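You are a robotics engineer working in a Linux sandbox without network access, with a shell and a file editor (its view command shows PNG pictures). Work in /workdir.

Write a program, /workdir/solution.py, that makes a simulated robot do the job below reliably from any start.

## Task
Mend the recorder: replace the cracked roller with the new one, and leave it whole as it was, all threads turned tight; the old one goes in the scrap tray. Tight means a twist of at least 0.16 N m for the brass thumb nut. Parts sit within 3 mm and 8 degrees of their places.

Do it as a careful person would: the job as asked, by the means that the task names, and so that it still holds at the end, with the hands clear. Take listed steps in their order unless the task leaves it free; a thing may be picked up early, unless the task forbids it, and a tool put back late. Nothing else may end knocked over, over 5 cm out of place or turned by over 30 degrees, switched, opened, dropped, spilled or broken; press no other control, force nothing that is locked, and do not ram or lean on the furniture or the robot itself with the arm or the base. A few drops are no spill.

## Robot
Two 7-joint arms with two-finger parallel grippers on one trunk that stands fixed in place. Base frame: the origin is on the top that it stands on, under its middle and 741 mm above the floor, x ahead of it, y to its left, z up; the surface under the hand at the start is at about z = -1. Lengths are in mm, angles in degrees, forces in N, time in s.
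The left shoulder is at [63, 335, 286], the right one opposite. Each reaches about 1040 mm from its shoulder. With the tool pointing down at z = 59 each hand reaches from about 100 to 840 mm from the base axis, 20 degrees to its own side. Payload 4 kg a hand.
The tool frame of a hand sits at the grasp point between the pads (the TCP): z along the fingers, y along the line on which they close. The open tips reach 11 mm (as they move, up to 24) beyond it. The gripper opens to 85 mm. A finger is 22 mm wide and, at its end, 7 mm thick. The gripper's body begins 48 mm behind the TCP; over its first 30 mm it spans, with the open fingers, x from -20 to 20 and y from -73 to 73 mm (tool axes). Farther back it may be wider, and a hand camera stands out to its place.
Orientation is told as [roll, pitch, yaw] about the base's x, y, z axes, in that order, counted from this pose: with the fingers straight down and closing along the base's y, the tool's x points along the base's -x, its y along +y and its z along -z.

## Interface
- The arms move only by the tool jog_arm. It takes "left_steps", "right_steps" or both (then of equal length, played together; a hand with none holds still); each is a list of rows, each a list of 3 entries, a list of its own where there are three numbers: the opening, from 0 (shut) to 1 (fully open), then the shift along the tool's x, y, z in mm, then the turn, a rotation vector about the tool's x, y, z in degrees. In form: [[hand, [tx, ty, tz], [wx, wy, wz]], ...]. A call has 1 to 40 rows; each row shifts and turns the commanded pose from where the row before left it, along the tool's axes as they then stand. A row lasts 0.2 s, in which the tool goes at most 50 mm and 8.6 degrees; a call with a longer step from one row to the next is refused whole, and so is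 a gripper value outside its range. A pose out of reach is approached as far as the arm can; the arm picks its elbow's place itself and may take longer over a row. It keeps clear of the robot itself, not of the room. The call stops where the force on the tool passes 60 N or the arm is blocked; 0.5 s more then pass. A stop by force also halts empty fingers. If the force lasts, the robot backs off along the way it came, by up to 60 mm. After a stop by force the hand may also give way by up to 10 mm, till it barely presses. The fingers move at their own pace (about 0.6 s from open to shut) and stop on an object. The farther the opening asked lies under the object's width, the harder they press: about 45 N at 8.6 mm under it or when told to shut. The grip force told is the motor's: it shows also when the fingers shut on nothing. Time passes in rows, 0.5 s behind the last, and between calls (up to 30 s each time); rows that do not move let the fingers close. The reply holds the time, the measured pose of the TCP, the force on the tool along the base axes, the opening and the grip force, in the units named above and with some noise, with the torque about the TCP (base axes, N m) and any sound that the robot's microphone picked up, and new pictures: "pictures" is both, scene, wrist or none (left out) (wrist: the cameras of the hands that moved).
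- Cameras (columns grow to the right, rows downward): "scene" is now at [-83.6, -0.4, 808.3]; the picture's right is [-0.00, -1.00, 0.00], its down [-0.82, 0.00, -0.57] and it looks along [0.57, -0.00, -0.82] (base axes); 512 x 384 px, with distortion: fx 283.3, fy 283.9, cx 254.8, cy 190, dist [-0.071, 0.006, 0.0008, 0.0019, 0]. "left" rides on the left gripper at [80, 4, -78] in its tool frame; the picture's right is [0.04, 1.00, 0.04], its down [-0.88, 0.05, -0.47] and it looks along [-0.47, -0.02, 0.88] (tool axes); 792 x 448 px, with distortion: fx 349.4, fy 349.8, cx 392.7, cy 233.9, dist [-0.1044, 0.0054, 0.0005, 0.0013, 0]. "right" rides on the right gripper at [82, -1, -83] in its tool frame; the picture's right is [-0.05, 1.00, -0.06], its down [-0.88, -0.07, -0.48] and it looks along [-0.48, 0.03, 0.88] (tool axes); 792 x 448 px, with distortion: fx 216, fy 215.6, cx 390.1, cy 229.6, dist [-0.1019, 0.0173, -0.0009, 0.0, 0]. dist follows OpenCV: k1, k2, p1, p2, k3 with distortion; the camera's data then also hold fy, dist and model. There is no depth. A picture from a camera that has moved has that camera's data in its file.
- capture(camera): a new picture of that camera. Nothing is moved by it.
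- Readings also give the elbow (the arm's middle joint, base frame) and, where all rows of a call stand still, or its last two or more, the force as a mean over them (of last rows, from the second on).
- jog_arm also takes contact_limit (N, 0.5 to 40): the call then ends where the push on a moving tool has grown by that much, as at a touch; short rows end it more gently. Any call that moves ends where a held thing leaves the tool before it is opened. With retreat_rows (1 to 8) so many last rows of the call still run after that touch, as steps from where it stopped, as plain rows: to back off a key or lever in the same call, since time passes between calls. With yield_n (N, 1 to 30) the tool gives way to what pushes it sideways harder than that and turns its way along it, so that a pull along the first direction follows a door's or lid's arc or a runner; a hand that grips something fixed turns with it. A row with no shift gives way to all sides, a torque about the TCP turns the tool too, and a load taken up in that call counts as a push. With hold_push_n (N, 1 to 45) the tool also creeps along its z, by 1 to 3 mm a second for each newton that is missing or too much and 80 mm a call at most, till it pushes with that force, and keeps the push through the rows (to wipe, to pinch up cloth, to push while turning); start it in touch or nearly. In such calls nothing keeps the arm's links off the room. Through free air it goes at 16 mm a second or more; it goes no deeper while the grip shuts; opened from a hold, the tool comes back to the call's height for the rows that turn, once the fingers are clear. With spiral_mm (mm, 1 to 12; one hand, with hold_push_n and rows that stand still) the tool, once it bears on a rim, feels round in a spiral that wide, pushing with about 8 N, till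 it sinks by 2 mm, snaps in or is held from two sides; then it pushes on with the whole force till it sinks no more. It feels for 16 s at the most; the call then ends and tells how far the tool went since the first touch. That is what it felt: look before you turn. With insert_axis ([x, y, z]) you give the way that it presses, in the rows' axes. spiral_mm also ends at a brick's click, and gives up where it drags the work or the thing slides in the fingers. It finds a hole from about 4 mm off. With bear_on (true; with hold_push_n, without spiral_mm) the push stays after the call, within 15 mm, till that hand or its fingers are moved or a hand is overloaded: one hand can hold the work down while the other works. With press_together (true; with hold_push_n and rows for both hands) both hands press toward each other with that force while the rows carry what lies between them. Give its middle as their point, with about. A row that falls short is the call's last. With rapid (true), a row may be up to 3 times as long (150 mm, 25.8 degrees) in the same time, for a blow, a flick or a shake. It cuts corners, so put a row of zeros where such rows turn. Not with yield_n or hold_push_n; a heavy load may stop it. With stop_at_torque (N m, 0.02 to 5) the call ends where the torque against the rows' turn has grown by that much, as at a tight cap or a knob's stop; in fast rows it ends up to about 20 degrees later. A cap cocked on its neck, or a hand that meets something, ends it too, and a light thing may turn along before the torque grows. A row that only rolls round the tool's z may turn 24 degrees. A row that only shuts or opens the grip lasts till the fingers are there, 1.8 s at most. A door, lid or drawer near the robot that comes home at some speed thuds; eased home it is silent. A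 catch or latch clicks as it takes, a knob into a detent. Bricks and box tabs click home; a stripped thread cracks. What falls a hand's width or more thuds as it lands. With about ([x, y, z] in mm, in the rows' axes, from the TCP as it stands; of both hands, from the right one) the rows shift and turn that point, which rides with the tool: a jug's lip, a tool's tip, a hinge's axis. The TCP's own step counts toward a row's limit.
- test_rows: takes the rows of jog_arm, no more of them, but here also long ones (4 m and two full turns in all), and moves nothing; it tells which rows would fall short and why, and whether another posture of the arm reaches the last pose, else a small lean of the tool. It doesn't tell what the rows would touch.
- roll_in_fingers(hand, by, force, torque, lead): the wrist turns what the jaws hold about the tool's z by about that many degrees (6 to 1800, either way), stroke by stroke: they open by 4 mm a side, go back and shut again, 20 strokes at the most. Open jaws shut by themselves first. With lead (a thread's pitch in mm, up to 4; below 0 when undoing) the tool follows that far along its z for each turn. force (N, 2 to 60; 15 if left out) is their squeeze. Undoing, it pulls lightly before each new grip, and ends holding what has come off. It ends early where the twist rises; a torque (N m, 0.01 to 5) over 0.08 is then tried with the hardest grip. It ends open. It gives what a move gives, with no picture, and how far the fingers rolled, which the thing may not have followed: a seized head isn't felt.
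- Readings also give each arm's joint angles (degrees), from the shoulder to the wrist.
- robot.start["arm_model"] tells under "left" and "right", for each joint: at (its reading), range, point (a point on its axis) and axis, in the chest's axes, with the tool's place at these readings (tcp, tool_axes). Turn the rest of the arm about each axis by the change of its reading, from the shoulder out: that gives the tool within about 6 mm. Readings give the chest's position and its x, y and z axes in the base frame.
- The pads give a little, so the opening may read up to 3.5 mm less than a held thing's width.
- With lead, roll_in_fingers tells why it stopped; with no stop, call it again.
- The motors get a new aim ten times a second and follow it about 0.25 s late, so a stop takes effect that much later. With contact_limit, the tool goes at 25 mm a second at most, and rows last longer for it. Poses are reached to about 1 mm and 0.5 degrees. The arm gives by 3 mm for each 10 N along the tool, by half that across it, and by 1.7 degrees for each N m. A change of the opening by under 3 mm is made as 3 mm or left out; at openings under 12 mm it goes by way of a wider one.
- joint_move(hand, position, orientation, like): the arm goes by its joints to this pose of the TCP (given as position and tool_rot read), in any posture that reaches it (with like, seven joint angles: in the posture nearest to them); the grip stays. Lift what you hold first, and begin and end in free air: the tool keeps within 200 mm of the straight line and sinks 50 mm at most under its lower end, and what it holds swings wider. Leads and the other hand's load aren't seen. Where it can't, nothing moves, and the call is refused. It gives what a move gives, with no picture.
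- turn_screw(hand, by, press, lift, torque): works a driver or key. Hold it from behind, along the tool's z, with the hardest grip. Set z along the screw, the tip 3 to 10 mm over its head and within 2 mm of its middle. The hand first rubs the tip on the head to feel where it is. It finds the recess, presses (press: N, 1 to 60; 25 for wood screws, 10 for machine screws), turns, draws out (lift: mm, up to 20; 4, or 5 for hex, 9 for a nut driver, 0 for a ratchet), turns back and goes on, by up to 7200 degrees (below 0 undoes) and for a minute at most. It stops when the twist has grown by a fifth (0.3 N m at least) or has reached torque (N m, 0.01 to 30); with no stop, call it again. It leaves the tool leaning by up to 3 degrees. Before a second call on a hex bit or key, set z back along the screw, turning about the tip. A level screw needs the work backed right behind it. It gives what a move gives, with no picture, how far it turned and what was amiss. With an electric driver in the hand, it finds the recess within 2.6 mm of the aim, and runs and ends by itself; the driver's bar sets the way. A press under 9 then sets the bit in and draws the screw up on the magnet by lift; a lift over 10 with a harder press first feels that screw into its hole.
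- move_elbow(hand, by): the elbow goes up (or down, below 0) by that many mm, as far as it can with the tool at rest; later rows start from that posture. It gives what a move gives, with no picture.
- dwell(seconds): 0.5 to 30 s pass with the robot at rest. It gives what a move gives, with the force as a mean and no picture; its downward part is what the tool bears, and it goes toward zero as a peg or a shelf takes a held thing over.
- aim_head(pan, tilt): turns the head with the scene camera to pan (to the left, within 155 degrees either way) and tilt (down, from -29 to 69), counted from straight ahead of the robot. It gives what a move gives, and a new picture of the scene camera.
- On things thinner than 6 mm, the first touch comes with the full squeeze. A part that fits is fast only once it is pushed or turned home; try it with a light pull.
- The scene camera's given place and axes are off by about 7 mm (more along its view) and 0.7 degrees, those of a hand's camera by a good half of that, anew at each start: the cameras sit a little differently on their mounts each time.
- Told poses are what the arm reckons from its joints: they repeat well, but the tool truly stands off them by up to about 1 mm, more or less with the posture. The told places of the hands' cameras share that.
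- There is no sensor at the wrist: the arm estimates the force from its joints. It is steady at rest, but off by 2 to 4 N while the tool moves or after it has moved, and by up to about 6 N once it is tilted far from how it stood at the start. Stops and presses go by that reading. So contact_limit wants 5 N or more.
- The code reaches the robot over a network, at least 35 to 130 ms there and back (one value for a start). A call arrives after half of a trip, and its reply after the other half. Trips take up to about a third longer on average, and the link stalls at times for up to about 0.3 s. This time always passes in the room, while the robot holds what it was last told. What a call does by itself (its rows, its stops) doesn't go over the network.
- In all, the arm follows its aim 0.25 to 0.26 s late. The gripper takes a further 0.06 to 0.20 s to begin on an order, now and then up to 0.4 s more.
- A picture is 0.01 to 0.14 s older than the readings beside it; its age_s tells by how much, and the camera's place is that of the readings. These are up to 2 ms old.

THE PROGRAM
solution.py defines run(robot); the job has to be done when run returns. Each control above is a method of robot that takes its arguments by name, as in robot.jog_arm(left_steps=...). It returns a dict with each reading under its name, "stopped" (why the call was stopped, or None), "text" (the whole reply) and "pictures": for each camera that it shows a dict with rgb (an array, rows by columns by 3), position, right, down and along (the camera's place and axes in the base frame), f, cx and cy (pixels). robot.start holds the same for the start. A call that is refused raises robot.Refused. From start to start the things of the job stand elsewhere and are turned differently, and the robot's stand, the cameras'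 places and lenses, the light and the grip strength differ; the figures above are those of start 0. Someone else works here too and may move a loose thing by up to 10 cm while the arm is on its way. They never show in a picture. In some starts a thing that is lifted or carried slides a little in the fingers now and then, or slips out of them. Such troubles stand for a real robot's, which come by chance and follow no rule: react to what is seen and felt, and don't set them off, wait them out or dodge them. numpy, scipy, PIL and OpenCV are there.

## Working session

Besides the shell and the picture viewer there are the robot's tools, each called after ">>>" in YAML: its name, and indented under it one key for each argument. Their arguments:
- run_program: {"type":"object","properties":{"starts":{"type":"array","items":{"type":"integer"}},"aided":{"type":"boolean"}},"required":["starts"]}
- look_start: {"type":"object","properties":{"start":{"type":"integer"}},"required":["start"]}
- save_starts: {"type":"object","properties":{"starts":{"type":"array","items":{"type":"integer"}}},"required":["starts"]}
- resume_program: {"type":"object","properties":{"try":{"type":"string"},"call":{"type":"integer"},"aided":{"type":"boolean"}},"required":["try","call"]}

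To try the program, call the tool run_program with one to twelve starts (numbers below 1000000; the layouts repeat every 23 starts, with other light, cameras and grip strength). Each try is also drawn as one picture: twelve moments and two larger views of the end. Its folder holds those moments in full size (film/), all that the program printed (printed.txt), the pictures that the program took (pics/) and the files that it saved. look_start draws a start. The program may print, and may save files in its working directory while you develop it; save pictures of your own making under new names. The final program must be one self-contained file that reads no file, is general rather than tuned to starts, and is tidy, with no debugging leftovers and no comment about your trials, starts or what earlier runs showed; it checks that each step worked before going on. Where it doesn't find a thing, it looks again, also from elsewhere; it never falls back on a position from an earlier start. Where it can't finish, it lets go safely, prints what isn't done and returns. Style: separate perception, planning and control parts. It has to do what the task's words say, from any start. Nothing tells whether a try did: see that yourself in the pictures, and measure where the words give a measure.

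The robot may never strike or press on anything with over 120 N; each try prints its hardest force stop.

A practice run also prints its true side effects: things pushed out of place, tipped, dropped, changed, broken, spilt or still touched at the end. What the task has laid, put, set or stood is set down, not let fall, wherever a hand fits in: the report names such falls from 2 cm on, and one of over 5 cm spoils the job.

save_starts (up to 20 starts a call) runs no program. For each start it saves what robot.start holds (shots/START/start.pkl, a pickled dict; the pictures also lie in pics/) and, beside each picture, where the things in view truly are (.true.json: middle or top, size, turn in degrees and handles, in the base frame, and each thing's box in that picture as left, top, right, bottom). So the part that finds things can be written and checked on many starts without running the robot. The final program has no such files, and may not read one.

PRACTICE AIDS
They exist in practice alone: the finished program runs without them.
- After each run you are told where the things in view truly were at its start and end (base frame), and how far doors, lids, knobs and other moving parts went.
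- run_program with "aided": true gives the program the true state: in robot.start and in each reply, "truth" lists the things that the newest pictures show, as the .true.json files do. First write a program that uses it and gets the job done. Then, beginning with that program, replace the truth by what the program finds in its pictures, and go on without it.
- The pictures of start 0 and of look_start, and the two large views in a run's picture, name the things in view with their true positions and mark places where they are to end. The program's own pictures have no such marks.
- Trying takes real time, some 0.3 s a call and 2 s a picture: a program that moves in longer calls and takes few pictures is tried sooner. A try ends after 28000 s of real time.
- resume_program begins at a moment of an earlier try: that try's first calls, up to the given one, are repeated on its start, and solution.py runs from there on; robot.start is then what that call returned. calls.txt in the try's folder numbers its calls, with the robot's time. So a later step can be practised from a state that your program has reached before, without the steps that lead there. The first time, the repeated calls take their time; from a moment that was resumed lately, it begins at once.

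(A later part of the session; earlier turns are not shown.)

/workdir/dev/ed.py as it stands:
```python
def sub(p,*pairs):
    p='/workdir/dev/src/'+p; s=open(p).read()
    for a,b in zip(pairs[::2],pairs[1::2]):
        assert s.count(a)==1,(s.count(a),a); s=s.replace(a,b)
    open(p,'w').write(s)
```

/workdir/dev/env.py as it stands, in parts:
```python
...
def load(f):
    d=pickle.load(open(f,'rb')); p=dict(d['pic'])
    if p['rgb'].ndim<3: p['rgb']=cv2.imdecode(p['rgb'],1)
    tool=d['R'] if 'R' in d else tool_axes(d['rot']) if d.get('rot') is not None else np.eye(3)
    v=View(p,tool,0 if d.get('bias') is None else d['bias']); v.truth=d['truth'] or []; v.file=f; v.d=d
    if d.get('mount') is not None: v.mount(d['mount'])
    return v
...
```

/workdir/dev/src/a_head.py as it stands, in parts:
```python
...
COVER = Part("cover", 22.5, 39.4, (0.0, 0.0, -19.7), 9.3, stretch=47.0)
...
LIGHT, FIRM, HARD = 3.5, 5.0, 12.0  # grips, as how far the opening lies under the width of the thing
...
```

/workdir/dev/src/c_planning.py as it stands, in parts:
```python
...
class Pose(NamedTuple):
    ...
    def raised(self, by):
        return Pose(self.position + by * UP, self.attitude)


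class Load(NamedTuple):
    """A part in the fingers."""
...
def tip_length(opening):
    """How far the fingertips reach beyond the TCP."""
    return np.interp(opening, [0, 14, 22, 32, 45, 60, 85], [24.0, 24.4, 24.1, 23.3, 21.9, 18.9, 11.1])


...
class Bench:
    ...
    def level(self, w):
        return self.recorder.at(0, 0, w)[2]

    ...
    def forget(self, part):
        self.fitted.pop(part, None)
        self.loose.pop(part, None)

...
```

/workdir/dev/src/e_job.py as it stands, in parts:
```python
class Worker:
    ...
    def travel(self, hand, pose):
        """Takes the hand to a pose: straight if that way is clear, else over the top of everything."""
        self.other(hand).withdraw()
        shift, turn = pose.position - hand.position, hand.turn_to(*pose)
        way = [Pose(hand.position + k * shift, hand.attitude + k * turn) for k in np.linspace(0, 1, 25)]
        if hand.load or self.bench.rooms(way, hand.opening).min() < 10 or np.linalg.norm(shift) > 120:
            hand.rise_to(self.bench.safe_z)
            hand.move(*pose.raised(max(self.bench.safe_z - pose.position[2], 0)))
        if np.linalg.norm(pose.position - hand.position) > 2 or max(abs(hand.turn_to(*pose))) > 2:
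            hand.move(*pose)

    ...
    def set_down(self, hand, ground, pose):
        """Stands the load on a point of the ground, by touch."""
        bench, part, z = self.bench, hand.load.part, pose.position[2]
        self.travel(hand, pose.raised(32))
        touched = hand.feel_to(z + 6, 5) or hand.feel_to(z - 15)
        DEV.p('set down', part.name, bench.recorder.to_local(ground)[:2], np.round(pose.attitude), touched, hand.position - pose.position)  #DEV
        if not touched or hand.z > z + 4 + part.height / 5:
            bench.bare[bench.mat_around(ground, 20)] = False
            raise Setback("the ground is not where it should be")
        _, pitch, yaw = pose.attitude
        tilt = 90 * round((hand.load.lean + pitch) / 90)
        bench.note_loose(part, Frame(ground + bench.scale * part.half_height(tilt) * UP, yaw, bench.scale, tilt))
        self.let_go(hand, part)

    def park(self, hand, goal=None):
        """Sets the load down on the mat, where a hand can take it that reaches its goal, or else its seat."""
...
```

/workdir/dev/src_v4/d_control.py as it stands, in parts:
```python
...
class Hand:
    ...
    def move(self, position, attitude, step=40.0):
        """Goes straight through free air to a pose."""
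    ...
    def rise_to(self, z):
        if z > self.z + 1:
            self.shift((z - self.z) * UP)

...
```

```bash
cd /workdir && cat > solution.py <<'E'
def run(robot):
    print("\n".join(l for l in robot.start["text"].splitlines() if not l.startswith(("right_", "chest", "head"))))
    robot.capture(camera="scene")
E
grep -n "== 4\|== 5" runs/053_start190/notes.txt; awk '/== 4/{f=1} /== 5/{f=0} f' runs/053_start190/notes.txt; n=$(grep "== 4" runs/053_start190/notes.txt | cut -d' ' -f1); awk -v n=$n '$1>=n && $1<=n+22' runs/053_start190/trace.txt | cut -c1-250
```

```text
21:218 438 == 4 take_off cover
24:235 467 == 5 pull_off cap
218 438 == 4 take_off cover
226 451 picked cover l w 45.2 [-0.22 -0.   18.65] 0 (array([ 0.3 ,  0.13, -0.35]), 0)
233 464 set down cover [235.65  33.44] [ 0. -0. 79.] True [ 0.36 -0.95 -0.22]
218 437.9 unscrew>withdraw>repose l [429.6, 450.6, 380.3] [0.2, 0.1, -179.8] F [1.3, -0.4, -0.2] T -0.17 w 31.7 0.1 q [-30, 11, -14, 81, 2, 88, 16] ez 699 
219 441.5 check_recorder>view_deck>look_from>travel>move l [534.2, -40.5, 175.2] [-0.1, -0.4, 179.2] F [1.0, 0.4, -0.5] T -0.04 w 31.7 0.0 q [29, 48, -20, 60, 15, 74, -46] ez 570 
220 441.5 check_recorder>view_deck>look_from>look capture {'camera': 'left'}
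221 443.0 take_off>pick_up>take_hold>grip l [534.3, -40.5, 175.7] [0.0, -0.3, 179.3] F [0.8, 0.7, -0.5] T -0.03 w 63.7 0.1 q [29, 48, -20, 61, 15, 74, -46] ez 570 
222 446.4 take_off>pick_up>take_hold>travel>move l [557.9, -38.0, 156.2] [-0.1, -0.2, 79.2] F [1.3, -0.2, 1.1] T -0.09 w 63.7 0.1 q [20, 56, -42, 57, 34, 78, 46] ez 527 
223 447.4 take_off>pick_up>take_hold>settle>move l [557.8, -37.5, 143.9] [-0.1, -0.2, 79.3] F [0.4, -0.1, 0.4] T -0.05 w 63.7 0.0 q [20, 56, -41, 58, 35, 76, 45] ez 524 
224 449.9 take_off>pick_up>take_hold>feel_to l [558.0, -37.8, 113.5] [-0.1, -0.2, 79.3] F [0.0, 0.3, 1.0] T 0.0 w 63.7 0.0 q [20, 58, -40, 60, 35, 73, 44] ez 513 
225 451.3 take_off>pick_up>take_hold>seize>grip l [558.1, -38.0, 114.3] [-0.1, -0.2, 79.3] F [0.7, 0.4, -0.1] T -0.08 w 45.2 18.5 q [20, 58, -40, 60, 35, 73, 44] ez 513 
226 451.3 take_off>pick_up>take_hold>held>snap>look capture {'camera': 'left'}
227 454.8 take_off>pick_up>lift>feel_to l [558.0, -38.2, 167.4] [-0.1, -0.2, 79.3] F [0.0, -0.6, -1.1] T -0.26 w 45.2 18.4 q [21, 55, -41, 56, 33, 79, 46] ez 532 
228 455.5 take_off>park>set_down>travel>rise_to l [557.9, -38.0, 178.0] [-0.1, -0.2, 79.3] F [0.6, 0.6, -0.8] T -0.18 w 45.2 17.9 q [21, 54, -41, 55, 33, 81, 47] ez 535 
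229 457.5 take_off>park>set_down>travel>move l [634.3, 188.9, 177.5] [-0.1, -0.2, 79.3] F [0.6, -0.8, 1.4] T 0.03 w 45.2 17.7 q [-5, 51, -43, 63, 33, 77, 67] ez 554 
230 458.9 take_off>park>set_down>travel>move l [634.2, 186.9, 75.2] [-0.1, -0.2, 79.3] F [-0.2, -0.3, 0.6] T -0.08 w 45.2 18.0 q [-5, 58, -41, 70, 38, 65, 62] ez 514 
231 460.6 take_off>park>set_down>feel_to l [634.5, 187.3, 49.4] [0.0, -0.2, 79.3] F [-0.4, 1.6, 0.8] T 0.03 w 45.2 18.0 q [-4, 60, -40, 71, 39, 62, 62] ez 502 
232 463.0 take_off>park>set_down>feel_to l [635.2, 187.0, 43.6] [-0.1, -0.2, 79.3] F [-0.6, -0.3, 1.5] T -0.04 w 45.2 18.3 q [-4, 60, -39, 71, 39, 62, 62] ez 499 ['stopped in row 9 (left hand): TOUCH']
233 464.4 take_off>park>set_down>feel_to l [635.0, 187.1, 43.6] [-0.1, -0.2, 79.3] F [-0.5, 0.1, 1.2] T -0.05 w 45.2 18.2 q [-4, 60, -39, 72, 39, 62, 62] ez 499 ['stopped in row 4 (left hand): TOUCH']
234 465.5 take_off>park>set_down>let_go>grip l [634.9, 187.2, 43.6] [-0.1, -0.2, 79.3] F [-0.5, 0.1, 0.7] T -0.03 w 63.7 0.1 q [-4, 60, -39, 72, 39, 62, 62] ez 500 
235 467.1 take_off>park>set_down>let_go l [634.9, 187.5, 81.4] [-0.1, -0.2, 79.3] F [0.6, -0.5, -1.4] T -0.27 w 63.7 0.0 q [-5, 57, -40, 70, 37, 66, 63] ez 518 
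236 468.3 check_recorder>view_deck>look_from>travel>rise_to l [634.6, 187.3, 177.5] [-0.1, -0.2, 79.3] F [-0.7, 0.9, -0.2] T -0.14 w 63.7 0.0 q [-4, 51, -43, 63, 33, 77, 67] ez 555 
237 471.6 check_recorder>view_deck>look_from>travel>move l [537.0, -41.6, 177.5] [-0.2, -0.2, 179.5] F [1.0, 0.6, -1.2] T -0.1 w 63.7 0.0 q [30, 48, -19, 60, 14, 75, -46] ez 569 
238 472.6 check_recorder>view_deck>look_from>travel>move l [536.0, -39.6, 176.4] [-0.2, -0.1, 179.5] F [-0.6, 0.8, -0.8] T -0.14 w 63.7 0.0 q [29, 48, -19, 60, 14, 74, -46] ez 571 
239 472.6 check_recorder>view_deck>look_from>look capture {'camera': 'left'}
240 474.1 pull_off>withdraw>rise_to l [535.1, -38.6, 316.7] [0.5, 0.1, 179.5] F [0.4, 0.2, 0.1] T -0.13 w 63.7 0.1 q [31, 44, -19, 40, 13, 96, -43] ez 589 
```

>>> resume_program:
  try: "052_start190"
  call: 243
  aided: true

```text
start 190: the program ran to its end; ended at 473 s after 1 calls; force stops 0; side effects: reel cover is still touched; picture: runs/054_start190/film.png
truly, at the start (base frame, mm): head cover middle [558.0, -38.0, 96.0], turned 79.0 degrees; brass thumb nut middle [548.0, -90.0, 122.0], turned 79.0 degrees; brass thumb nut middle [567.0, 14.0, 122.0], turned 79.0 degrees; reel scrap top [513.0, -339.0, 11.0], turned -174.0 degrees; recorder leaflet middle [207.0, -27.0, 120.0], turned 100.0 degrees; scrap tray middle [512.0, -340.0, 18.0], turned -174.0 degrees; reel tape recorder middle [500.0, -27.0, 65.0], turned 79.0 degrees; tour t-shirt middle [262.0, -503.0, 29.0], its own corners (two of the hem, then the upper outer ends) [[243.0, -441.0, -5.0], [286.0, -495.0, -5.0], [242.0, -607.0, -4.0], [221.0, -523.0, -5.0]], the middle of its top edge [239.0, -516.0, 71.0], 17% lying open
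truly, at the end (base frame, mm): new roller middle [645.0, -80.0, 11.0], turned -36.0 degrees; roller spacer middle [563.0, -21.0, 96.0], turned 79.0 degrees; head cover middle [634.0, 189.0, 140.0], turned 80.0 degrees; roller cap middle [563.0, -22.0, 105.0], turned 79.0 degrees; brass thumb nut middle [512.0, 207.0, 12.0], turned -38.0 degrees; brass thumb nut middle [542.0, 168.0, 12.0], turned 21.0 degrees; cracked roller middle [563.0, -21.0, 86.0], turned 79.0 degrees; reel scrap top [513.0, -340.0, 11.0], turned -174.0 degrees; reel tape recorder middle [500.0, -27.0, 65.0], turned 79.0 degrees; recorder project board middle [524.0, -38.0, 6.0], turned 85.0 degrees; red patch plug middle [489.0, 419.0, 1.0], turned 179.0 degrees; red patch plug middle [456.0, 410.0, 1.0], turned -32.0 degrees; orange patch plug middle [417.0, 413.0, 1.0], turned -12.0 degrees; orange patch plug middle [381.0, 416.0, 1.0], turned -174.0 degrees; tour t-shirt middle [262.0, -503.0, 29.0], its own corners (two of the hem, then the upper outer ends) [[243.0, -441.0, -5.0], [286.0, -495.0, -5.0], [242.0, -607.0, -4.0], [221.0, -523.0, -5.0]], the middle of its top edge [239.0, -516.0, 71.0], 17% lying open; scrap tray middle [512.0, -340.0, 18.0], turned -174.0 degrees
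time_s: 473.1
left_position: [634.1, 189.3, 177.0]
left_tool_rot: [0.2, -0.1, 79.7]
left_wrist_force: [-0.1, -0.5, 0.1]
left_torque: [0.05, -0.05, -0.1]
left_grip_width: 45.2
left_grasp_force: 19.1
left_joint angles: [-5.1, 51.4, -43.9, 63.1, 33.7, 77.5, 66.1]
left_elbow: [383.9, 366.1, 552.1]
left joints allow a turn about the tool's z of: [120.0, -280.0]
```

>>> resume_program:
  try: "052_start190"
  call: 246

```text
start 190: the program ran to its end; ended at 478 s after 1 calls; force stops 0; side effects: reel cover is still touched; picture: runs/055_start190/film.png
truly, at the start (base frame, mm): head cover middle [558.0, -38.0, 96.0], turned 79.0 degrees; brass thumb nut middle [548.0, -90.0, 122.0], turned 79.0 degrees; brass thumb nut middle [567.0, 14.0, 122.0], turned 79.0 degrees; reel scrap top [513.0, -339.0, 11.0], turned -174.0 degrees; recorder leaflet middle [207.0, -27.0, 120.0], turned 100.0 degrees; scrap tray middle [512.0, -340.0, 18.0], turned -174.0 degrees; reel tape recorder middle [500.0, -27.0, 65.0], turned 79.0 degrees; tour t-shirt middle [262.0, -503.0, 29.0], its own corners (two of the hem, then the upper outer ends) [[243.0, -441.0, -5.0], [286.0, -495.0, -5.0], [242.0, -607.0, -4.0], [221.0, -523.0, -5.0]], the middle of its top edge [239.0, -516.0, 71.0], 17% lying open
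truly, at the end (base frame, mm): new roller middle [645.0, -80.0, 11.0], turned -36.0 degrees; roller spacer middle [563.0, -21.0, 96.0], turned 79.0 degrees; head cover middle [634.0, 187.0, 25.0], turned 79.0 degrees; roller cap middle [563.0, -22.0, 105.0], turned 79.0 degrees; brass thumb nut middle [512.0, 207.0, 12.0], turned -38.0 degrees; brass thumb nut middle [542.0, 168.0, 12.0], turned 21.0 degrees; cracked roller middle [563.0, -21.0, 86.0], turned 79.0 degrees; reel scrap top [513.0, -340.0, 11.0], turned -174.0 degrees; reel tape recorder middle [500.0, -27.0, 65.0], turned 79.0 degrees; recorder project board middle [524.0, -38.0, 6.0], turned 85.0 degrees; red patch plug middle [489.0, 419.0, 1.0], turned 179.0 degrees; red patch plug middle [456.0, 410.0, 1.0], turned -32.0 degrees; orange patch plug middle [417.0, 413.0, 1.0], turned -12.0 degrees; orange patch plug middle [381.0, 416.0, 1.0], turned -174.0 degrees; red patch lead middle [475.0, 524.0, -3.0]; tour t-shirt middle [262.0, -503.0, 29.0], its own corners (two of the hem, then the upper outer ends) [[243.0, -441.0, -5.0], [286.0, -495.0, -5.0], [242.0, -607.0, -4.0], [221.0, -523.0, -5.0]], the middle of its top edge [239.0, -516.0, 71.0], 17% lying open
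time_s: 477.4
left_position: [634.3, 187.3, 63.5]
left_tool_rot: [0.1, -0.3, 79.6]
left_wrist_force: [1.5, -0.3, 0.9]
left_torque: [0.26, 0.23, -0.08]
left_grip_width: 45.2
left_grasp_force: 18.8
left_joint angles: [-4.3, 58.3, -39.4, 70.7, 37.4, 63.7, 62.5]
left_elbow: [413.9, 363.1, 510.1]
left joints allow a turn about the tool's z of: [120.0, -290.0]
stopped in row 4 (left hand): the force on the tool changed by as much as was asked; the commanded pose now lies on the row's line, as far along as the tool got
```

>>> resume_program:
  try: "052_start190"
  call: 250

```text
start 190: the program ran to its end; ended at 486 s after 1 calls; force stops 0; side effects: reel deck was pushed out of place; picture: runs/056_start190/film.png
truly, at the start (base frame, mm): head cover middle [558.0, -38.0, 96.0], turned 79.0 degrees; brass thumb nut middle [548.0, -90.0, 122.0], turned 79.0 degrees; brass thumb nut middle [567.0, 14.0, 122.0], turned 79.0 degrees; reel scrap top [513.0, -339.0, 11.0], turned -174.0 degrees; recorder leaflet middle [207.0, -27.0, 120.0], turned 100.0 degrees; scrap tray middle [512.0, -340.0, 18.0], turned -174.0 degrees; reel tape recorder middle [500.0, -27.0, 65.0], turned 79.0 degrees; tour t-shirt middle [262.0, -503.0, 29.0], its own corners (two of the hem, then the upper outer ends) [[243.0, -441.0, -5.0], [286.0, -495.0, -5.0], [242.0, -607.0, -4.0], [221.0, -523.0, -5.0]], the middle of its top edge [239.0, -516.0, 71.0], 17% lying open
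truly, at the end (base frame, mm): new roller middle [620.0, -158.0, 11.0], turned -38.0 degrees; head cover middle [449.0, -243.0, 102.0], turned 68.0 degrees; roller cap middle [523.0, -160.0, 105.0], turned 69.0 degrees; brass thumb nut middle [499.0, 134.0, 12.0], turned -41.0 degrees; brass thumb nut middle [527.0, 94.0, 12.0], turned 19.0 degrees; cracked roller middle [523.0, -160.0, 86.0], turned 69.0 degrees; reel scrap top [477.0, -421.0, 9.0], turned -176.0 degrees; reel tape recorder middle [461.0, -155.0, 65.0], turned 69.0 degrees; recorder project board middle [500.0, -115.0, 6.0], turned 83.0 degrees; scrap tray middle [477.0, -421.0, 16.0], turned -176.0 degrees; recorder leaflet middle [205.0, -28.0, 120.0], turned 99.0 degrees; tour t-shirt middle [262.0, -503.0, 29.0], its own corners (two of the hem, then the upper outer ends) [[243.0, -441.0, -5.0], [286.0, -495.0, -5.0], [242.0, -607.0, -4.0], [221.0, -523.0, -5.0]], the middle of its top edge [239.0, -516.0, 71.0], 17% lying open
time_s: 485.7
left_position: [431.4, -242.2, 168.0]
left_tool_rot: [0.1, -0.2, 79.4]
left_wrist_force: [1.0, -0.2, 0.2]
left_torque: [0.05, 0.06, -0.07]
left_grip_width: 39.9
left_grasp_force: 0.1
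left_joint angles: [49.6, 64.5, -35.5, 29.5, 31.7, 91.0, 34.3]
left_elbow: [309.9, 46.1, 470.1]
left joints allow a turn about the tool's z of: [140.0, -220.0]
stopped in row 1 (left hand): the held thing left the tool; the commanded pose is now the measured one
```

```bash
cd /workdir && cat dev/src/c_planning.py
```

```text
# ======================================================================================================================
# Planning
# ======================================================================================================================

class Pose(NamedTuple):
    position: np.ndarray
    attitude: tuple

    @classmethod
    def bringing(cls, offset, point, attitude):
        """The pose that brings what lies at this offset in the tool's frame to a point."""
        return cls(point - tool_axes(attitude) @ offset, attitude)

    def raised(self, by):
        return Pose(self.position + by * UP, self.attitude)


class Load(NamedTuple):
    """A part in the fingers."""
    part: Part
    width: float
    offset: np.ndarray  # of its middle, in the tool's frame
    lean: float  # of its axis against the fingers, about the line on which they close


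def lean_in_hand(part, place, attitude):
    """A part's lean against the fingers, counted the way round that is easiest to set right."""
    axis, period = place.axes[2], 360 if part in (*NUTS, CAP, COVER) else 180
    least = -np.mean(PITCH_RANGE) - period / 2
    return (bearing([axis[2], axis @ heading(attitude[2])]) - attitude[1] - least) % period + least


def release_pitch(part, lean):
    """The hand's pitch for setting a held part upright; a small one settles on its face from a slight tilt."""
    slight = 0 if part is COVER else np.clip(lean, -22, 22)
    return float(np.clip(slight - lean, *PITCH_RANGE))


def tip_length(opening):
    """How far the fingertips reach beyond the TCP."""
    return np.interp(opening, [0, 14, 22, 32, 45, 60, 85], [24.0, 24.4, 24.1, 23.3, 21.9, 18.9, 11.1])


def hand_outline(opening):
    """Points on the fingers, the gripper's body, the wrist and the camera, in the tool's frame."""
    inner = opening / 2
    sections = [(FINGER_HALF, inner + thickness, back) for thickness, back in ((0, 0), (7, 0), (14, 8), (16, 32))]
    sections += [(20, inner + 32, 50), (20, 72, 80), (38, 45, 110), (55, 55, 220)]
    corners = np.linspace(sections[:-1], sections[1:], 4).reshape(-1, 1, 3)
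    flanks = (corners * list(product(np.linspace(-1, 1, 7), (-1, 1), [-1]))).reshape(-1, 3)
    return np.vstack([flanks, list(product((60, 85, 110), (-25, 0, 25), [-88]))]) + tip_length(opening) * UP


class Arm:
    """What one arm can reach, and where it has to go to see something."""

    def __init__(self, model, chest, camera, least_slope):
        shoulder, elbow, wrist = np.array(model["point"], float)[1::2]
        self.shoulder = shoulder + chest
        self.sign = np.sign(shoulder[1])
        self.upper_arm, self.forearm = np.linalg.norm(elbow - shoulder), np.linalg.norm(wrist - elbow)
        self.hand_length = np.linalg.norm(model["tcp"] - wrist)
        self.camera = camera
        self.least_slope = least_slope  # of what the camera sees ahead of itself, with the fingers straight down

    def to_wrist(self, position, attitude):
        return position - self.hand_length * tool_axes(attitude)[:, 2] - self.shoulder

    def spare_reach(self, position, attitude=(0, 0, 0)):
        return self.upper_arm + self.forearm - 15 - np.linalg.norm(self.to_wrist(position, attitude))

    def wrist_angles(self, pose):
        """The angles of the last two joints, with the elbow up."""
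        line = self.to_wrist(*pose)
        length = np.linalg.norm(line)
        cos = np.clip((self.forearm ** 2 + length ** 2 - self.upper_arm ** 2) / (2 * self.forearm * length), -1, 1)
        x, y, z = Frame.along(np.zeros(3), line, 1).at(np.sqrt(1 - cos ** 2), 0, cos) @ tool_axes(pose.attitude)
        return bearing([z, np.hypot(x, y)]), bearing([x, y])

    def reaches(self, pose):
        bend, roll = self.wrist_angles(pose)
        return (self.spare_reach(*pose) > 0 and np.linalg.norm(self.to_wrist(*pose)) > 0.75 * self.forearm
                and 12 < bend < 110 and abs(roll) < 155 and abs(self.twist(pose.position, pose.attitude[2])) < 140)

    def easy_yaw(self, position):
        """The yaw at which the last joint stands in the middle of its range."""
        return bearing(position - self.shoulder) + 180

    def twist(self, position, yaw):
        return wrap(yaw - self.easy_yaw(position))

    def posture(self, position, yaw, elbow_out=False):
        """Rough joint angles for a pose, with the elbow up or swung outward."""
        turn, twist = -self.sign * bearing(position - self.shoulder), -self.sign * self.twist(position, yaw)
        if elbow_out:
            return [float(turn - 55), 50, -75, 95, 20, 60, float(twist)]
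        return [float(turn), 30, 0, 75, 0, 75, float(twist)]

    def eye(self, pose):
        return pose.position + tool_axes(pose.attitude) @ self.camera

    def viewpoint(self, target, yaw, height, ahead=0.25, aside=0.0, radius=50.0):
        """The pose in which the camera, from this height, sees the target at these slopes ahead of and beside it."""
        ahead = max(ahead, self.least_slope + radius / height)
        eye = target + height * (UP - ahead * heading(yaw) - aside * heading(yaw + 90))
        return Pose.bringing(self.camera, eye, (0, 0, yaw))

    def overview(self, target, distance):
        """A pose in which the camera is aimed at the target, as steeply as the arm's reach allows, or None."""
        yaw = self.easy_yaw(target)
        pitch = 25 + 33 * self.least_slope  # a wide lens can keep the target farther from the fingers in its picture
        poses = [Pose.bringing(self.camera, Frame(target, yaw, tilt=slant).at(0, 0, distance), (0, pitch + slant, yaw))
                 for slant in range(-5, 50, 5)]
        return next((pose for pose in poses if self.reaches(pose)), None)


class Solid(NamedTuple):
    """An upright block with rounded corners; its frame lies in the middle of its top."""
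    frame: Frame
    half: tuple
    rounding: float

    def gaps(self, points):
        local = self.frame.to_local(points)
        beyond = abs(local[..., :2]) - self.half
        level = np.linalg.norm(np.maximum(beyond, 0), axis=-1) + np.minimum(beyond.max(-1), 0)
        return np.maximum(level - self.rounding, local[..., 2])


class Bench:
    """What is known about where things are."""

    RECORDER = [((0, BODY_V, DECK_W), (138, 105), 3),  # case
                ((70, -98, -23), (0, 0), 60), ((-70, -98, -23), (0, 0), 60),  # reels
                ((70, -98, -16), (0, 0), 7), ((-70, -98, -16), (0, 0), 7),  # their knobs
                (KEYS, KEYS_HALF, 1),
                ((-25, -8, -24), (12, 5), 2), ((16, -14, -22), (0, 0), 2),  # heads and capstan
                *(((*part.seat[:2], part.post), (0, 0), BORE_RADIUS) for part in (*NUTS, CAP))]
    TRAY = [*(((side * TRAY_HALF[0], 0, TRAY_HEIGHT), (0, TRAY_HALF[1]), 3) for side in (-1, 1)),
            *(((0, side * TRAY_HALF[1], TRAY_HEIGHT), (TRAY_HALF[0], 0), 3) for side in (-1, 1))]
    BLOCK = [((0, 0, BLOCK_HEIGHT), BLOCK_HALF, 1), ((0, 0, PIN_HEIGHT), (0, 0), 2)]

    def __init__(self, recorder):
        self.recorder = recorder
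        self.fitted = dict.fromkeys([*NUTS, COVER, CAP, SPACER, OLD_ROLLER], 0.0)  # how far each is above its seat
        self.loose = {}
        self.tray = self.block = None
        self.missed_grasps = []
        self.mat = Grid(Frame(recorder.at(0, -30, MAT_W), recorder.yaw), 360, 125, 4)
        self.bare = np.zeros(self.mat.u.shape, bool)

    scale = property(lambda self: self.recorder.scale)
    mat_z = property(lambda self: self.level(MAT_W))
    safe_z = property(lambda self: self.level(62))

    def level(self, w):
        return self.recorder.at(0, 0, w)[2]

    def seat(self, part, rise=0.0):
        return self.recorder.moved_to(self.recorder.to_base(part.seat) + rise * UP)

    def place(self, part):
        return self.seat(part, self.fitted[part]) if part in self.fitted else self.loose[part]

    def forget(self, part):
        self.fitted.pop(part, None)
        self.loose.pop(part, None)

    def note_fitted(self, part, rise):
        self.forget(part)
        self.fitted[part] = rise

    def note_loose(self, part, place):
        self.forget(part)
        self.loose[part] = place

    def standing_z(self, part):
        return self.mat_z + self.scale * part.height / 2

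    def mat_around(self, point, radius):
        return np.linalg.norm((self.mat.points() - point)[..., :2], axis=-1) < radius

    def stands_on_mat(self, part):
        """Whether a part stands flat on the mat, by its height; judged strictly where it could lean on something."""
        place = self.place(part)
        ground = self.bare[self.mat_around(place.origin, part.radius)]
        low, high = (-9.0, 3.5) if ground.size and ground.all() else (-4.0, 1.3)
        return abs(place.axes[2, 2]) > 0.42 and low < place.origin[2] - self.standing_z(part) < high

    def solids(self, but=None):
        things = [(self.recorder, self.RECORDER)]
        things += [(frame.moved_to(at_height(frame.origin, self.mat_z)), shapes)
                   for frame, shapes in ((self.tray, self.TRAY), (self.block, self.BLOCK)) if frame]
        solids = [Solid(frame.moved_to(frame.to_base(top)), *shape)
                  for frame, shapes in things for top, *shape in shapes]
        for part in {*self.fitted, *self.loose} - {but}:
            place = self.place(part)
            top = Frame(place.origin + part.half_height(place.tilt) * UP, place.yaw, self.scale)
            solids.append(Solid(top, (part.stretch, 0), part.radius))
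        return solids

    def gaps(self, points, but=None):
        return np.min([solid.gaps(points) for solid in self.solids(but)], 0)

    def rooms(self, poses, opening, but=None):
        """For each pose, the least gap between the hand and the things around it."""
        outline = hand_outline(opening)
        return self.gaps(np.array([pose.position + outline @ tool_axes(pose.attitude).T for pose in poses]), but).min(1)

    def in_sight(self, eye, points, but=None):
        return np.all(self.gaps(points + np.multiply.outer(np.arange(0.04, 0.6, 0.04), eye - points), but) > 0, 0)

    def may_lie_at(self, part, points, tilt=0.0):
        """Whether a round part can have its middle at these points: borne by something, and in no other's place."""
        bulky = [solid for solid in self.solids(part) if solid.rounding > BORE_RADIUS or min(solid.half) > 0]
        gaps = np.min([solid.gaps(points) for solid in bulky], 0)
        borne = (gaps < part.radius + 8) | (points[..., 2] < self.mat_z + part.radius + 12)
        apart = np.all([np.linalg.norm((points - self.place(other).origin) * [1, 1, 0.4], axis=-1) > 8
                        for other in {*self.fitted, *self.loose} - {part}], axis=0)
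        local = self.recorder.to_local(points)[..., :2]
        key = np.all(abs(local - KEYS[:2]) < KEYS_HALF, axis=-1) & (30 < tilt < 150)  # looks like a part on its side
        return (gaps > -3) & borne & apart & ~key & (local[..., 1] > LEAFLET_V)

    def can_work(self, arm, point):
        return arm.spare_reach(at_height(point, self.safe_z)) > 0

    def can_travel(self, arm, pose):
        return arm.reaches(pose) and arm.reaches(pose.raised(max(self.safe_z - pose.position[2], 0)))

    def opening(self, part):
        return 2 * part.radius * self.scale + (18 if part is COVER else 10)


def grasp_offset(part, tilt=0.0, pitch=0.0, aside=0.0):
    """Where in the tool's frame a part is held, so that the fingers' lowest corner stays clear of its ground."""
    cos, sin, _ = heading(pitch)
    bite = (min(3.5, part.half_height(tilt) - 2.2) - aside * sin - FINGER_HALF * abs(sin)) / cos
    return np.array([aside, 0, tip_length(2 * part.radius) - bite])


def seat_attitude(bench, part):
    """The hand's attitude at a part's seat; at the spindle the fingers pass between the capstan and a stud."""
    return 0, 0, bench.recorder.yaw + (0 if part is COVER else 120)


def seat_grasp(bench, part):
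    """The pose and the opening for taking a part that is on its post."""
    return Pose.bringing(grasp_offset(part), bench.place(part).origin, seat_attitude(bench, part)), bench.opening(part)


def plan_grasp(bench, arm, part, place):
    """The pose and the opening for taking a loose part that best join room for the hand with a good hold, or None."""
    missed = np.array([yaw for spot, (*_, yaw) in bench.missed_grasps if level_distance(spot, place.origin) < 15])
    if part is COVER:
        attitudes = [(0, float(np.clip(place.tilt, *PITCH_RANGE)), place.yaw)]
    else:
        attitudes = [(0, pitch, yaw) for pitch in (0, 12, -12, -25) for yaw in place.yaw + np.arange(0, 360, 12)
                     if abs(place.axes[2] @ heading(yaw + 90)) < 0.3]
    poses, flaws = [], []
    for attitude, aside, lift in product(attitudes, (0, 5, -5), (0, 2, 4)):
        offset = grasp_offset(part, place.tilt, attitude[1], aside) + lift * UP
        pose, lean = Pose.bringing(offset, place.origin, attitude), lean_in_hand(part, place, attitude)
        overlap = tip_length(2 * part.radius) + part.height / 2 * abs(place.axes[2, 2]) - offset[2]
        if overlap > 1.5 and bench.can_travel(arm, pose):
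            poses.append(pose)
            flaws.append(0.8 * offset[2] + 0.7 * abs(aside) + 0.15 * abs(attitude[1])
                         + abs(arm.twist(place.origin, attitude[2])) / 200
                         + 5 * abs(place.axes[2] @ heading(attitude[2] + 90))
                         + 0.5 * max(abs(lean + release_pitch(part, lean)) - 45, 0)
                         + 8 * np.sum(abs(wrap(2 * (attitude[2] - missed))) < 30))
    for opening in (bench.opening(part), 2 * part.radius * bench.scale + 4) if poses else ():
        rooms = bench.rooms(poses, opening, part)
        if rooms.max() > 0.5:
            return poses[np.argmax(np.where(rooms > 0.5, np.minimum(rooms, 5) - flaws, -np.inf))], opening
    return None


def plan_close_views(bench, arm, part, place, attempt):
    """Pairs of poses from which to measure a loose part: from above and, out of the glare, from its sides.

    Later attempts begin with another pair, so that a misleading sight does not keep coming back."""
    grasp = plan_grasp(bench, arm, part, place)
    first_yaw = grasp[0].attitude[2] if grasp else arm.easy_yaw(place.origin)
    rim = place.origin + part.radius * CIRCLE[::4] + part.half_height(place.tilt) * UP
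    from_above, from_sides = [(0.1, 0), (0.57 + part.stretch / 400, 0)], [(0.2, -0.6), (0.2, 0.6)]
    ways, first = [(from_above, first_yaw), (from_sides, first_yaw + 90), (from_sides, first_yaw)], attempt // 2 % 3
    for slopes, yaw in ways[first:] + ways[:first]:
        options = []
        for height, turn in product((145, 180, 215, 250), range(-180, 180, 20)):
            poses = [arm.viewpoint(rim.mean(0), yaw + turn, height, *slope, max(part.stretch, part.radius + 12))
                     for slope in slopes]
            reached = all(bench.can_travel(arm, pose) for pose in poses)
            if reached and bench.rooms(poses, bench.opening(part)).min() > 10:
                seen = np.mean([bench.in_sight(arm.eye(pose), rim, part) for pose in poses])
                options.append((height / 40 + (abs(turn) + abs(wrap(2 * turn))) / 180 - 20 * seen, poses))
        if options:
            yield min(options, key=lambda option: option[0])[1]


def plan_release(bench, arm, load, ground):
    """The pose in which the load stands on a point of the ground, with most room for the hand, or None."""
    part, pitch = load.part, release_pitch(load.part, load.lean)
    middle = ground + bench.scale * part.half_height(load.lean + pitch) * UP
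    outward = sorted(range(-90 if pitch < 10 else 15, 106, 15), key=abs)  # a slanted hand leans out to its own side
    yaws = [bench.recorder.yaw] if part is COVER else arm.easy_yaw(ground) - arm.sign * np.array(outward)
    poses = [Pose.bringing(load.offset, middle, (0, pitch, yaw)) for yaw in yaws]
    rooms = np.minimum(bench.rooms(poses, bench.opening(part)), 12) * [bench.can_travel(arm, pose) for pose in poses]
    return poses[rooms.argmax()] if rooms.max() > 6 else None


def plan_parking(bench, arm, load, next_arm):
    """A free point on the mat, within reach of the arm that is to take the load next, and the release; or None."""
    part = load.part
    size = 2 * np.array([part.radius + 12, part.radius + 12 + part.stretch / 3]) / bench.mat.step
    points = bench.mat.points()[cv2.erode(bench.bare.astype(np.uint8), np.ones(size.astype(int)), borderValue=0) > 0]
    ends = [points + share * part.stretch * heading(bench.recorder.yaw) for share in np.linspace(-1, 1, 5)]
    gaps = bench.gaps(np.array(ends)).min(0) - part.radius
    u, v, _ = bench.recorder.to_local(points).T
    if part is COVER:
        flaws = np.hypot(u - 235 * arm.sign, v - 35)
    else:  # small parts keep out of the cover's place
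        flaws = np.hypot(u - 200 * arm.sign, v + 55) + 2 * np.maximum(v + 45, 0) + 10 * np.maximum(26 - gaps, 0)
    for index in np.argsort(flaws):
        if gaps[index] > 10 and bench.can_work(next_arm, points[index]):
            if pose := plan_release(bench, arm, load, points[index]):
                return points[index], pose
    return None
```

```bash
cd /workdir && cp -r dev/src dev/src_v5 && python - <<'E'
exec(open('dev/ed.py').read())
sub('c_planning.py','''    def can_work(self, arm, point):''','''    def travel_z(self, load):
        """The height at which a hand passes over everything, even if its load has slid down to the fingertips."""
        hanging = tip_length(load.width) + self.scale * load.part.height if load else 0.0
        return max(self.safe_z, self.level(COVER.post + 6) + hanging)

    def can_work(self, arm, point):''')
sub('e_job.py','''            hand.rise_to(self.bench.safe_z)
            hand.move(*pose.raised(max(self.bench.safe_z - pose.position[2], 0)))''','''            hand.rise_to(z := self.bench.travel_z(hand.load))
            hand.move(*pose.raised(max(z - pose.position[2], 0)))''',
'''        """Stands the load on a point of the ground, by touch."""''','''        """Stands the load on a point of the ground, by touch; that comes early if it has slid in the fingers."""''',
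'''hand.z > z + 4 + part.height / 5:''','''hand.z > z + 3 + part.height / 2:''')
E
diff -r dev/src dev/src_v5; cat dev/build.py; cat dev/exp_first.py; ls runs/053_start190/state*
cat > dev/exp_slid.py <<'E'
def EDIT(rep,steps):
    rep.left.load=Load(COVER,45.2,np.array([0,0,18.65]),0.0); rep.left.opening=2*COVER.radius*rep.bench.scale-FIRM; rep.bench.forget(COVER)
    def park_cover(): rep.park(rep.left)
    return [(park_cover,)]+steps[1:]
E
python dev/build.py runs/053_start190/state0218.pkl dev/exp_slid.py
```

```text
diff -r dev/src/c_planning.py dev/src_v5/c_planning.py
224,228d223
<     def travel_z(self, load):
<         """The height at which a hand passes over everything, even if its load has slid down to the fingertips."""
<         hanging = tip_length(load.width) + self.scale * load.part.height if load else 0.0
<         return max(self.safe_z, self.level(COVER.post + 6) + hanging)
< 
diff -r dev/src/e_job.py dev/src_v5/e_job.py
40,41c40,41
<             hand.rise_to(z := self.bench.travel_z(hand.load))
<             hand.move(*pose.raised(max(z - pose.position[2], 0)))
---
>             hand.rise_to(self.bench.safe_z)
>             hand.move(*pose.raised(max(self.bench.safe_z - pose.position[2], 0)))
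283c283
<         """Stands the load on a point of the ground, by touch; that comes early if it has slid in the fingers."""
---
>         """Stands the load on a point of the ground, by touch."""
288c288
<         if not touched or hand.z > z + 3 + part.height / 2:
---
>         if not touched or hand.z > z + 4 + part.height / 5:
import glob,sys,re
s=''.join(open(f).read() for f in sorted(glob.glob('/workdir/dev/src/*.py')))
if len(sys.argv)>1 and sys.argv[1]=='final': s=''.join(l for l in s.splitlines(True) if not l.rstrip().endswith('#DEV'))
else:
    s+=open('/workdir/dev/hook.py').read()
    for a in sys.argv[1:]:
        if a.endswith('.pkl'):
            import pickle,base64,zlib
            d=pickle.load(open(a,'rb')); d['n']=int(a[-8:-4]); d['deck'][0]['rgb']=d['deck'][0]['rgb'].astype('uint8'); d['readings'].pop('truth',None)
            s+=f"import base64,zlib\nRESUME=pickle.loads(zlib.decompress(base64.b64decode({base64.b64encode(zlib.compress(pickle.dumps(d)))!r})))\nRESUME['deck'][0]['rgb']=RESUME['deck'][0]['rgb'].astype('float32')\n"
        else: s+=open(a).read()
open('/workdir/solution.py','w').write(s); compile(s,'solution.py','exec'); print(len(s.splitlines()),'lines')
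def EDIT(rep,steps): return [*steps[:2],steps[-1]]
runs/053_start190/state0058.pkl
runs/053_start190/state0084.pkl
runs/053_start190/state0155.pkl
runs/053_start190/state0218.pkl
runs/053_start190/state0235.pkl
runs/053_start190/state0290.pkl
runs/053_start190/state0310.pkl
runs/053_start190/state0346.pkl
runs/053_start190/state0382.pkl
runs/053_start190/state0413.pkl
runs/053_start190/state0513.pkl
runs/053_start190/state0552.pkl
runs/053_start190/state0701.pkl
runs/053_start190/state0993.pkl
1736 lines
```

>>> resume_program:
  try: "052_start190"
  call: 243
  aided: true

```text
start 190: the program ran to its end; ended at 1560 s after 769 calls; force stops 0; side effects: none; picture: runs/057_start190/film.png
truly, at the start (base frame, mm): head cover middle [558.0, -38.0, 96.0], turned 79.0 degrees; brass thumb nut middle [548.0, -90.0, 122.0], turned 79.0 degrees; brass thumb nut middle [567.0, 14.0, 122.0], turned 79.0 degrees; reel scrap top [513.0, -339.0, 11.0], turned -174.0 degrees; recorder leaflet middle [207.0, -27.0, 120.0], turned 100.0 degrees; scrap tray middle [512.0, -340.0, 18.0], turned -174.0 degrees; reel tape recorder middle [500.0, -27.0, 65.0], turned 79.0 degrees; tour t-shirt middle [262.0, -503.0, 29.0], its own corners (two of the hem, then the upper outer ends) [[243.0, -441.0, -5.0], [286.0, -495.0, -5.0], [242.0, -607.0, -4.0], [221.0, -523.0, -5.0]], the middle of its top edge [239.0, -516.0, 71.0], 17% lying open
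truly, at the end (base frame, mm): head cover middle [558.0, -38.0, 96.0], turned 79.0 degrees; brass thumb nut middle [549.0, -90.0, 122.0], turned -56.0 degrees; brass thumb nut middle [568.0, 14.0, 122.0], turned 64.0 degrees; cracked roller middle [512.0, -340.0, 17.0], turned -1.0 degrees; reel scrap top [514.0, -341.0, 11.0], turned -174.0 degrees; orange patch plug middle [417.0, 413.0, 1.0], turned -12.0 degrees; red patch plug middle [456.0, 410.0, 1.0], turned -32.0 degrees; orange patch plug middle [381.0, 416.0, 1.0], turned -174.0 degrees; red patch plug middle [489.0, 419.0, 1.0], turned 179.0 degrees; orange patch lead middle [408.0, 524.0, -3.0]; tour t-shirt middle [262.0, -503.0, 29.0], its own corners (two of the hem, then the upper outer ends) [[243.0, -441.0, -5.0], [286.0, -495.0, -5.0], [242.0, -607.0, -4.0], [221.0, -523.0, -5.0]], the middle of its top edge [239.0, -516.0, 71.0], 17% lying open; scrap tray middle [513.0, -341.0, 18.0], turned -174.0 degrees; red patch lead middle [475.0, 524.0, -3.0]
The new roller is in, the recorder is whole again and the cracked roller is in the scrap tray.
```

```bash
cd /workdir && head -8 runs/057_start190/notes.txt | cut -c1-200; python dev/audit.py 'runs/05[37]_*'; cat > dev/exp_slid2.py <<'E'
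def EDIT(rep,steps):
    g=globals(); true_offset=g['grasp_offset']; hold=rep.take_hold
    def take_hold(hand,part):
        g['grasp_offset']=lambda *a,**k: true_offset(*a,**k)+np.array([0,0,19.0])
        hold(hand,part)
        g['grasp_offset']=true_offset; rep.take_hold=hold
        hand.load=hand.load._replace(offset=hand.load.offset-[0,0,19.0])
    rep.take_hold=take_hold
    return [steps[0],steps[-1]]
E
python dev/build.py runs/053_start190/state0513.pkl dev/exp_slid2.py
```

```text
220 473 == 4 park_cover
225 480 set down cover [235.53  33.19] [ 0.  0. 79.] True [ 0.61 -1.13 18.09]
227 483 == 5 pull_off cap
261 534   ! pull_off>bear heard: pop
261 534 pull right [-0.71 -0.64 -7.5 ] 8.537101710713074
267 543 pulled cap r w 18.8 [-4.8  -0.   20.77] -42 (array([-0.1 , -0.88, -0.96]), 2)
269 548   ! pull_off>set_elbow right hand out of reach, approached as far as the arm can: row 1
274 557 set down cap [-199.43  -53.84] [  0.  20. 225.] True [-0.36  0.09 -0.85]
057_start190 ['7:0.336', '7:0.392'] new 0.6/0 spa 0.7/0 cap 0.8/0 | pop snap | 
053_start190 ['4:0.329', '10:0.512'] new 1.1/0 cap 1.2/0 spa 1.2/0 | pop snap | 438 press_on cap: it is not where it was
1741 lines
```

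>>> resume_program:
  try: "053_start190"
  call: 513
  aided: true

```text
start 190: the program ran to its end; ended at 1029 s after 89 calls; force stops 0; side effects: none; picture: runs/058_start190/film.png
truly, at the start (base frame, mm): head cover middle [558.0, -38.0, 96.0], turned 79.0 degrees; brass thumb nut middle [548.0, -90.0, 122.0], turned 79.0 degrees; brass thumb nut middle [567.0, 14.0, 122.0], turned 79.0 degrees; reel scrap top [513.0, -339.0, 11.0], turned -174.0 degrees; recorder leaflet middle [207.0, -27.0, 120.0], turned 100.0 degrees; scrap tray middle [512.0, -340.0, 18.0], turned -174.0 degrees; reel tape recorder middle [500.0, -27.0, 65.0], turned 79.0 degrees; tour t-shirt middle [262.0, -503.0, 29.0], its own corners (two of the hem, then the upper outer ends) [[243.0, -441.0, -5.0], [286.0, -495.0, -5.0], [242.0, -607.0, -4.0], [221.0, -523.0, -5.0]], the middle of its top edge [239.0, -516.0, 71.0], 17% lying open
truly, at the end (base frame, mm): head cover middle [558.0, -39.0, 96.0], turned 79.0 degrees; brass thumb nut middle [516.0, 210.0, 12.0], turned -36.0 degrees; brass thumb nut middle [542.0, 169.0, 12.0], turned 28.0 degrees; cracked roller middle [511.0, -339.0, 17.0], turned -1.0 degrees; reel scrap top [513.0, -340.0, 11.0], turned -174.0 degrees; orange patch plug middle [417.0, 413.0, 1.0], turned -12.0 degrees; red patch plug middle [456.0, 410.0, 1.0], turned -32.0 degrees; orange patch plug middle [381.0, 416.0, 1.0], turned -174.0 degrees; red patch plug middle [489.0, 419.0, 1.0], turned 179.0 degrees; orange patch lead middle [408.0, 524.0, -3.0]; tour t-shirt middle [262.0, -503.0, 29.0], its own corners (two of the hem, then the upper outer ends) [[243.0, -441.0, -5.0], [286.0, -495.0, -5.0], [242.0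, -607.0, -4.0], [221.0, -523.0, -5.0]], the middle of its top edge [239.0, -516.0, 71.0], 17% lying open; scrap tray middle [513.0, -340.0, 18.0], turned -174.0 degrees; red patch lead middle [475.0, 524.0, -3.0]
The new roller is in, the recorder is whole again and the cracked roller is in the scrap tray.
```

```bash
cd /workdir && cut -c1-200 runs/058_start190/notes.txt; python dev/build.py final; awk 'length>120' solution.py | wc -l; grep -n "DEV\|DEBUG\|truth\|open(\|pickle" solution.py; cp solution.py dev/final_v3.py
```

```text
515 869 == 13 fit cover
524 880 close cover (array([235.,  33., -90.]), -1) ('true', array([0.02, 0.43, 0.46]), 0)
532 889 picked cover l w 45.2 [-0.38 -0.   37.44] 0 (array([0.63, 0.41, 0.16]), 0)
538 898 over the post cover l w 45.2 [-0.38 -0.   18.44] 0 (array([ 0.95,  0.16, 18.76]), 0)
540 905 put on cover True [ 0.15 -1.11 19.12]
541 922   ! fit>put_on the left tool went since the first touch: [-0.3, 2.0, -0.1]
543 925 spiral cover True [-0.55  1.09 19.12]
543 925 SETBACK Setback('it does not go on') persist>fit>put_on
549 938 set down cover [235.53  36.93] [ 0. -0. 79.] True [ 1.35  0.4  19.  ]
555 949 follow (array([-0.54, -0.15,  0.  ]), 0.0)
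560 954 slabs (array([ 512.48, -341.11]), 8.0) [] [-233.13   16.02]
560 954 search cover None ('true', array([236.,  39., -90.]), 0)
560 954  lead cover (array([237.,  39., -89.]), 0) ('true', array([0.11, 0.11, 0.92]), 0)
565 963 close cover (array([237.,  38., -90.]), -1) ('true', array([-0.25,  0.41,  0.31]), 0)
570 968 close cover (array([237.,  39., -90.]), 0) ('true', array([-0.07,  0.25,  0.27]), 0)
577 977 picked cover l w 45.2 [ 0.57  0.   18.53] 0 (array([ 1.22, -0.22,  0.16]), 0)
583 987 over the post cover l w 45.2 [ 0.57  0.   18.53] 0 (array([ 0.85,  0.04, -0.23]), 0)
585 997 put on cover True [ 0.11 -0.38  0.12]
600 1023 felt cover True -0.1 (array([-0.18, -1.26,  0.35]), 0)
600 1023 == 14 free_hands
1604 lines
0
```

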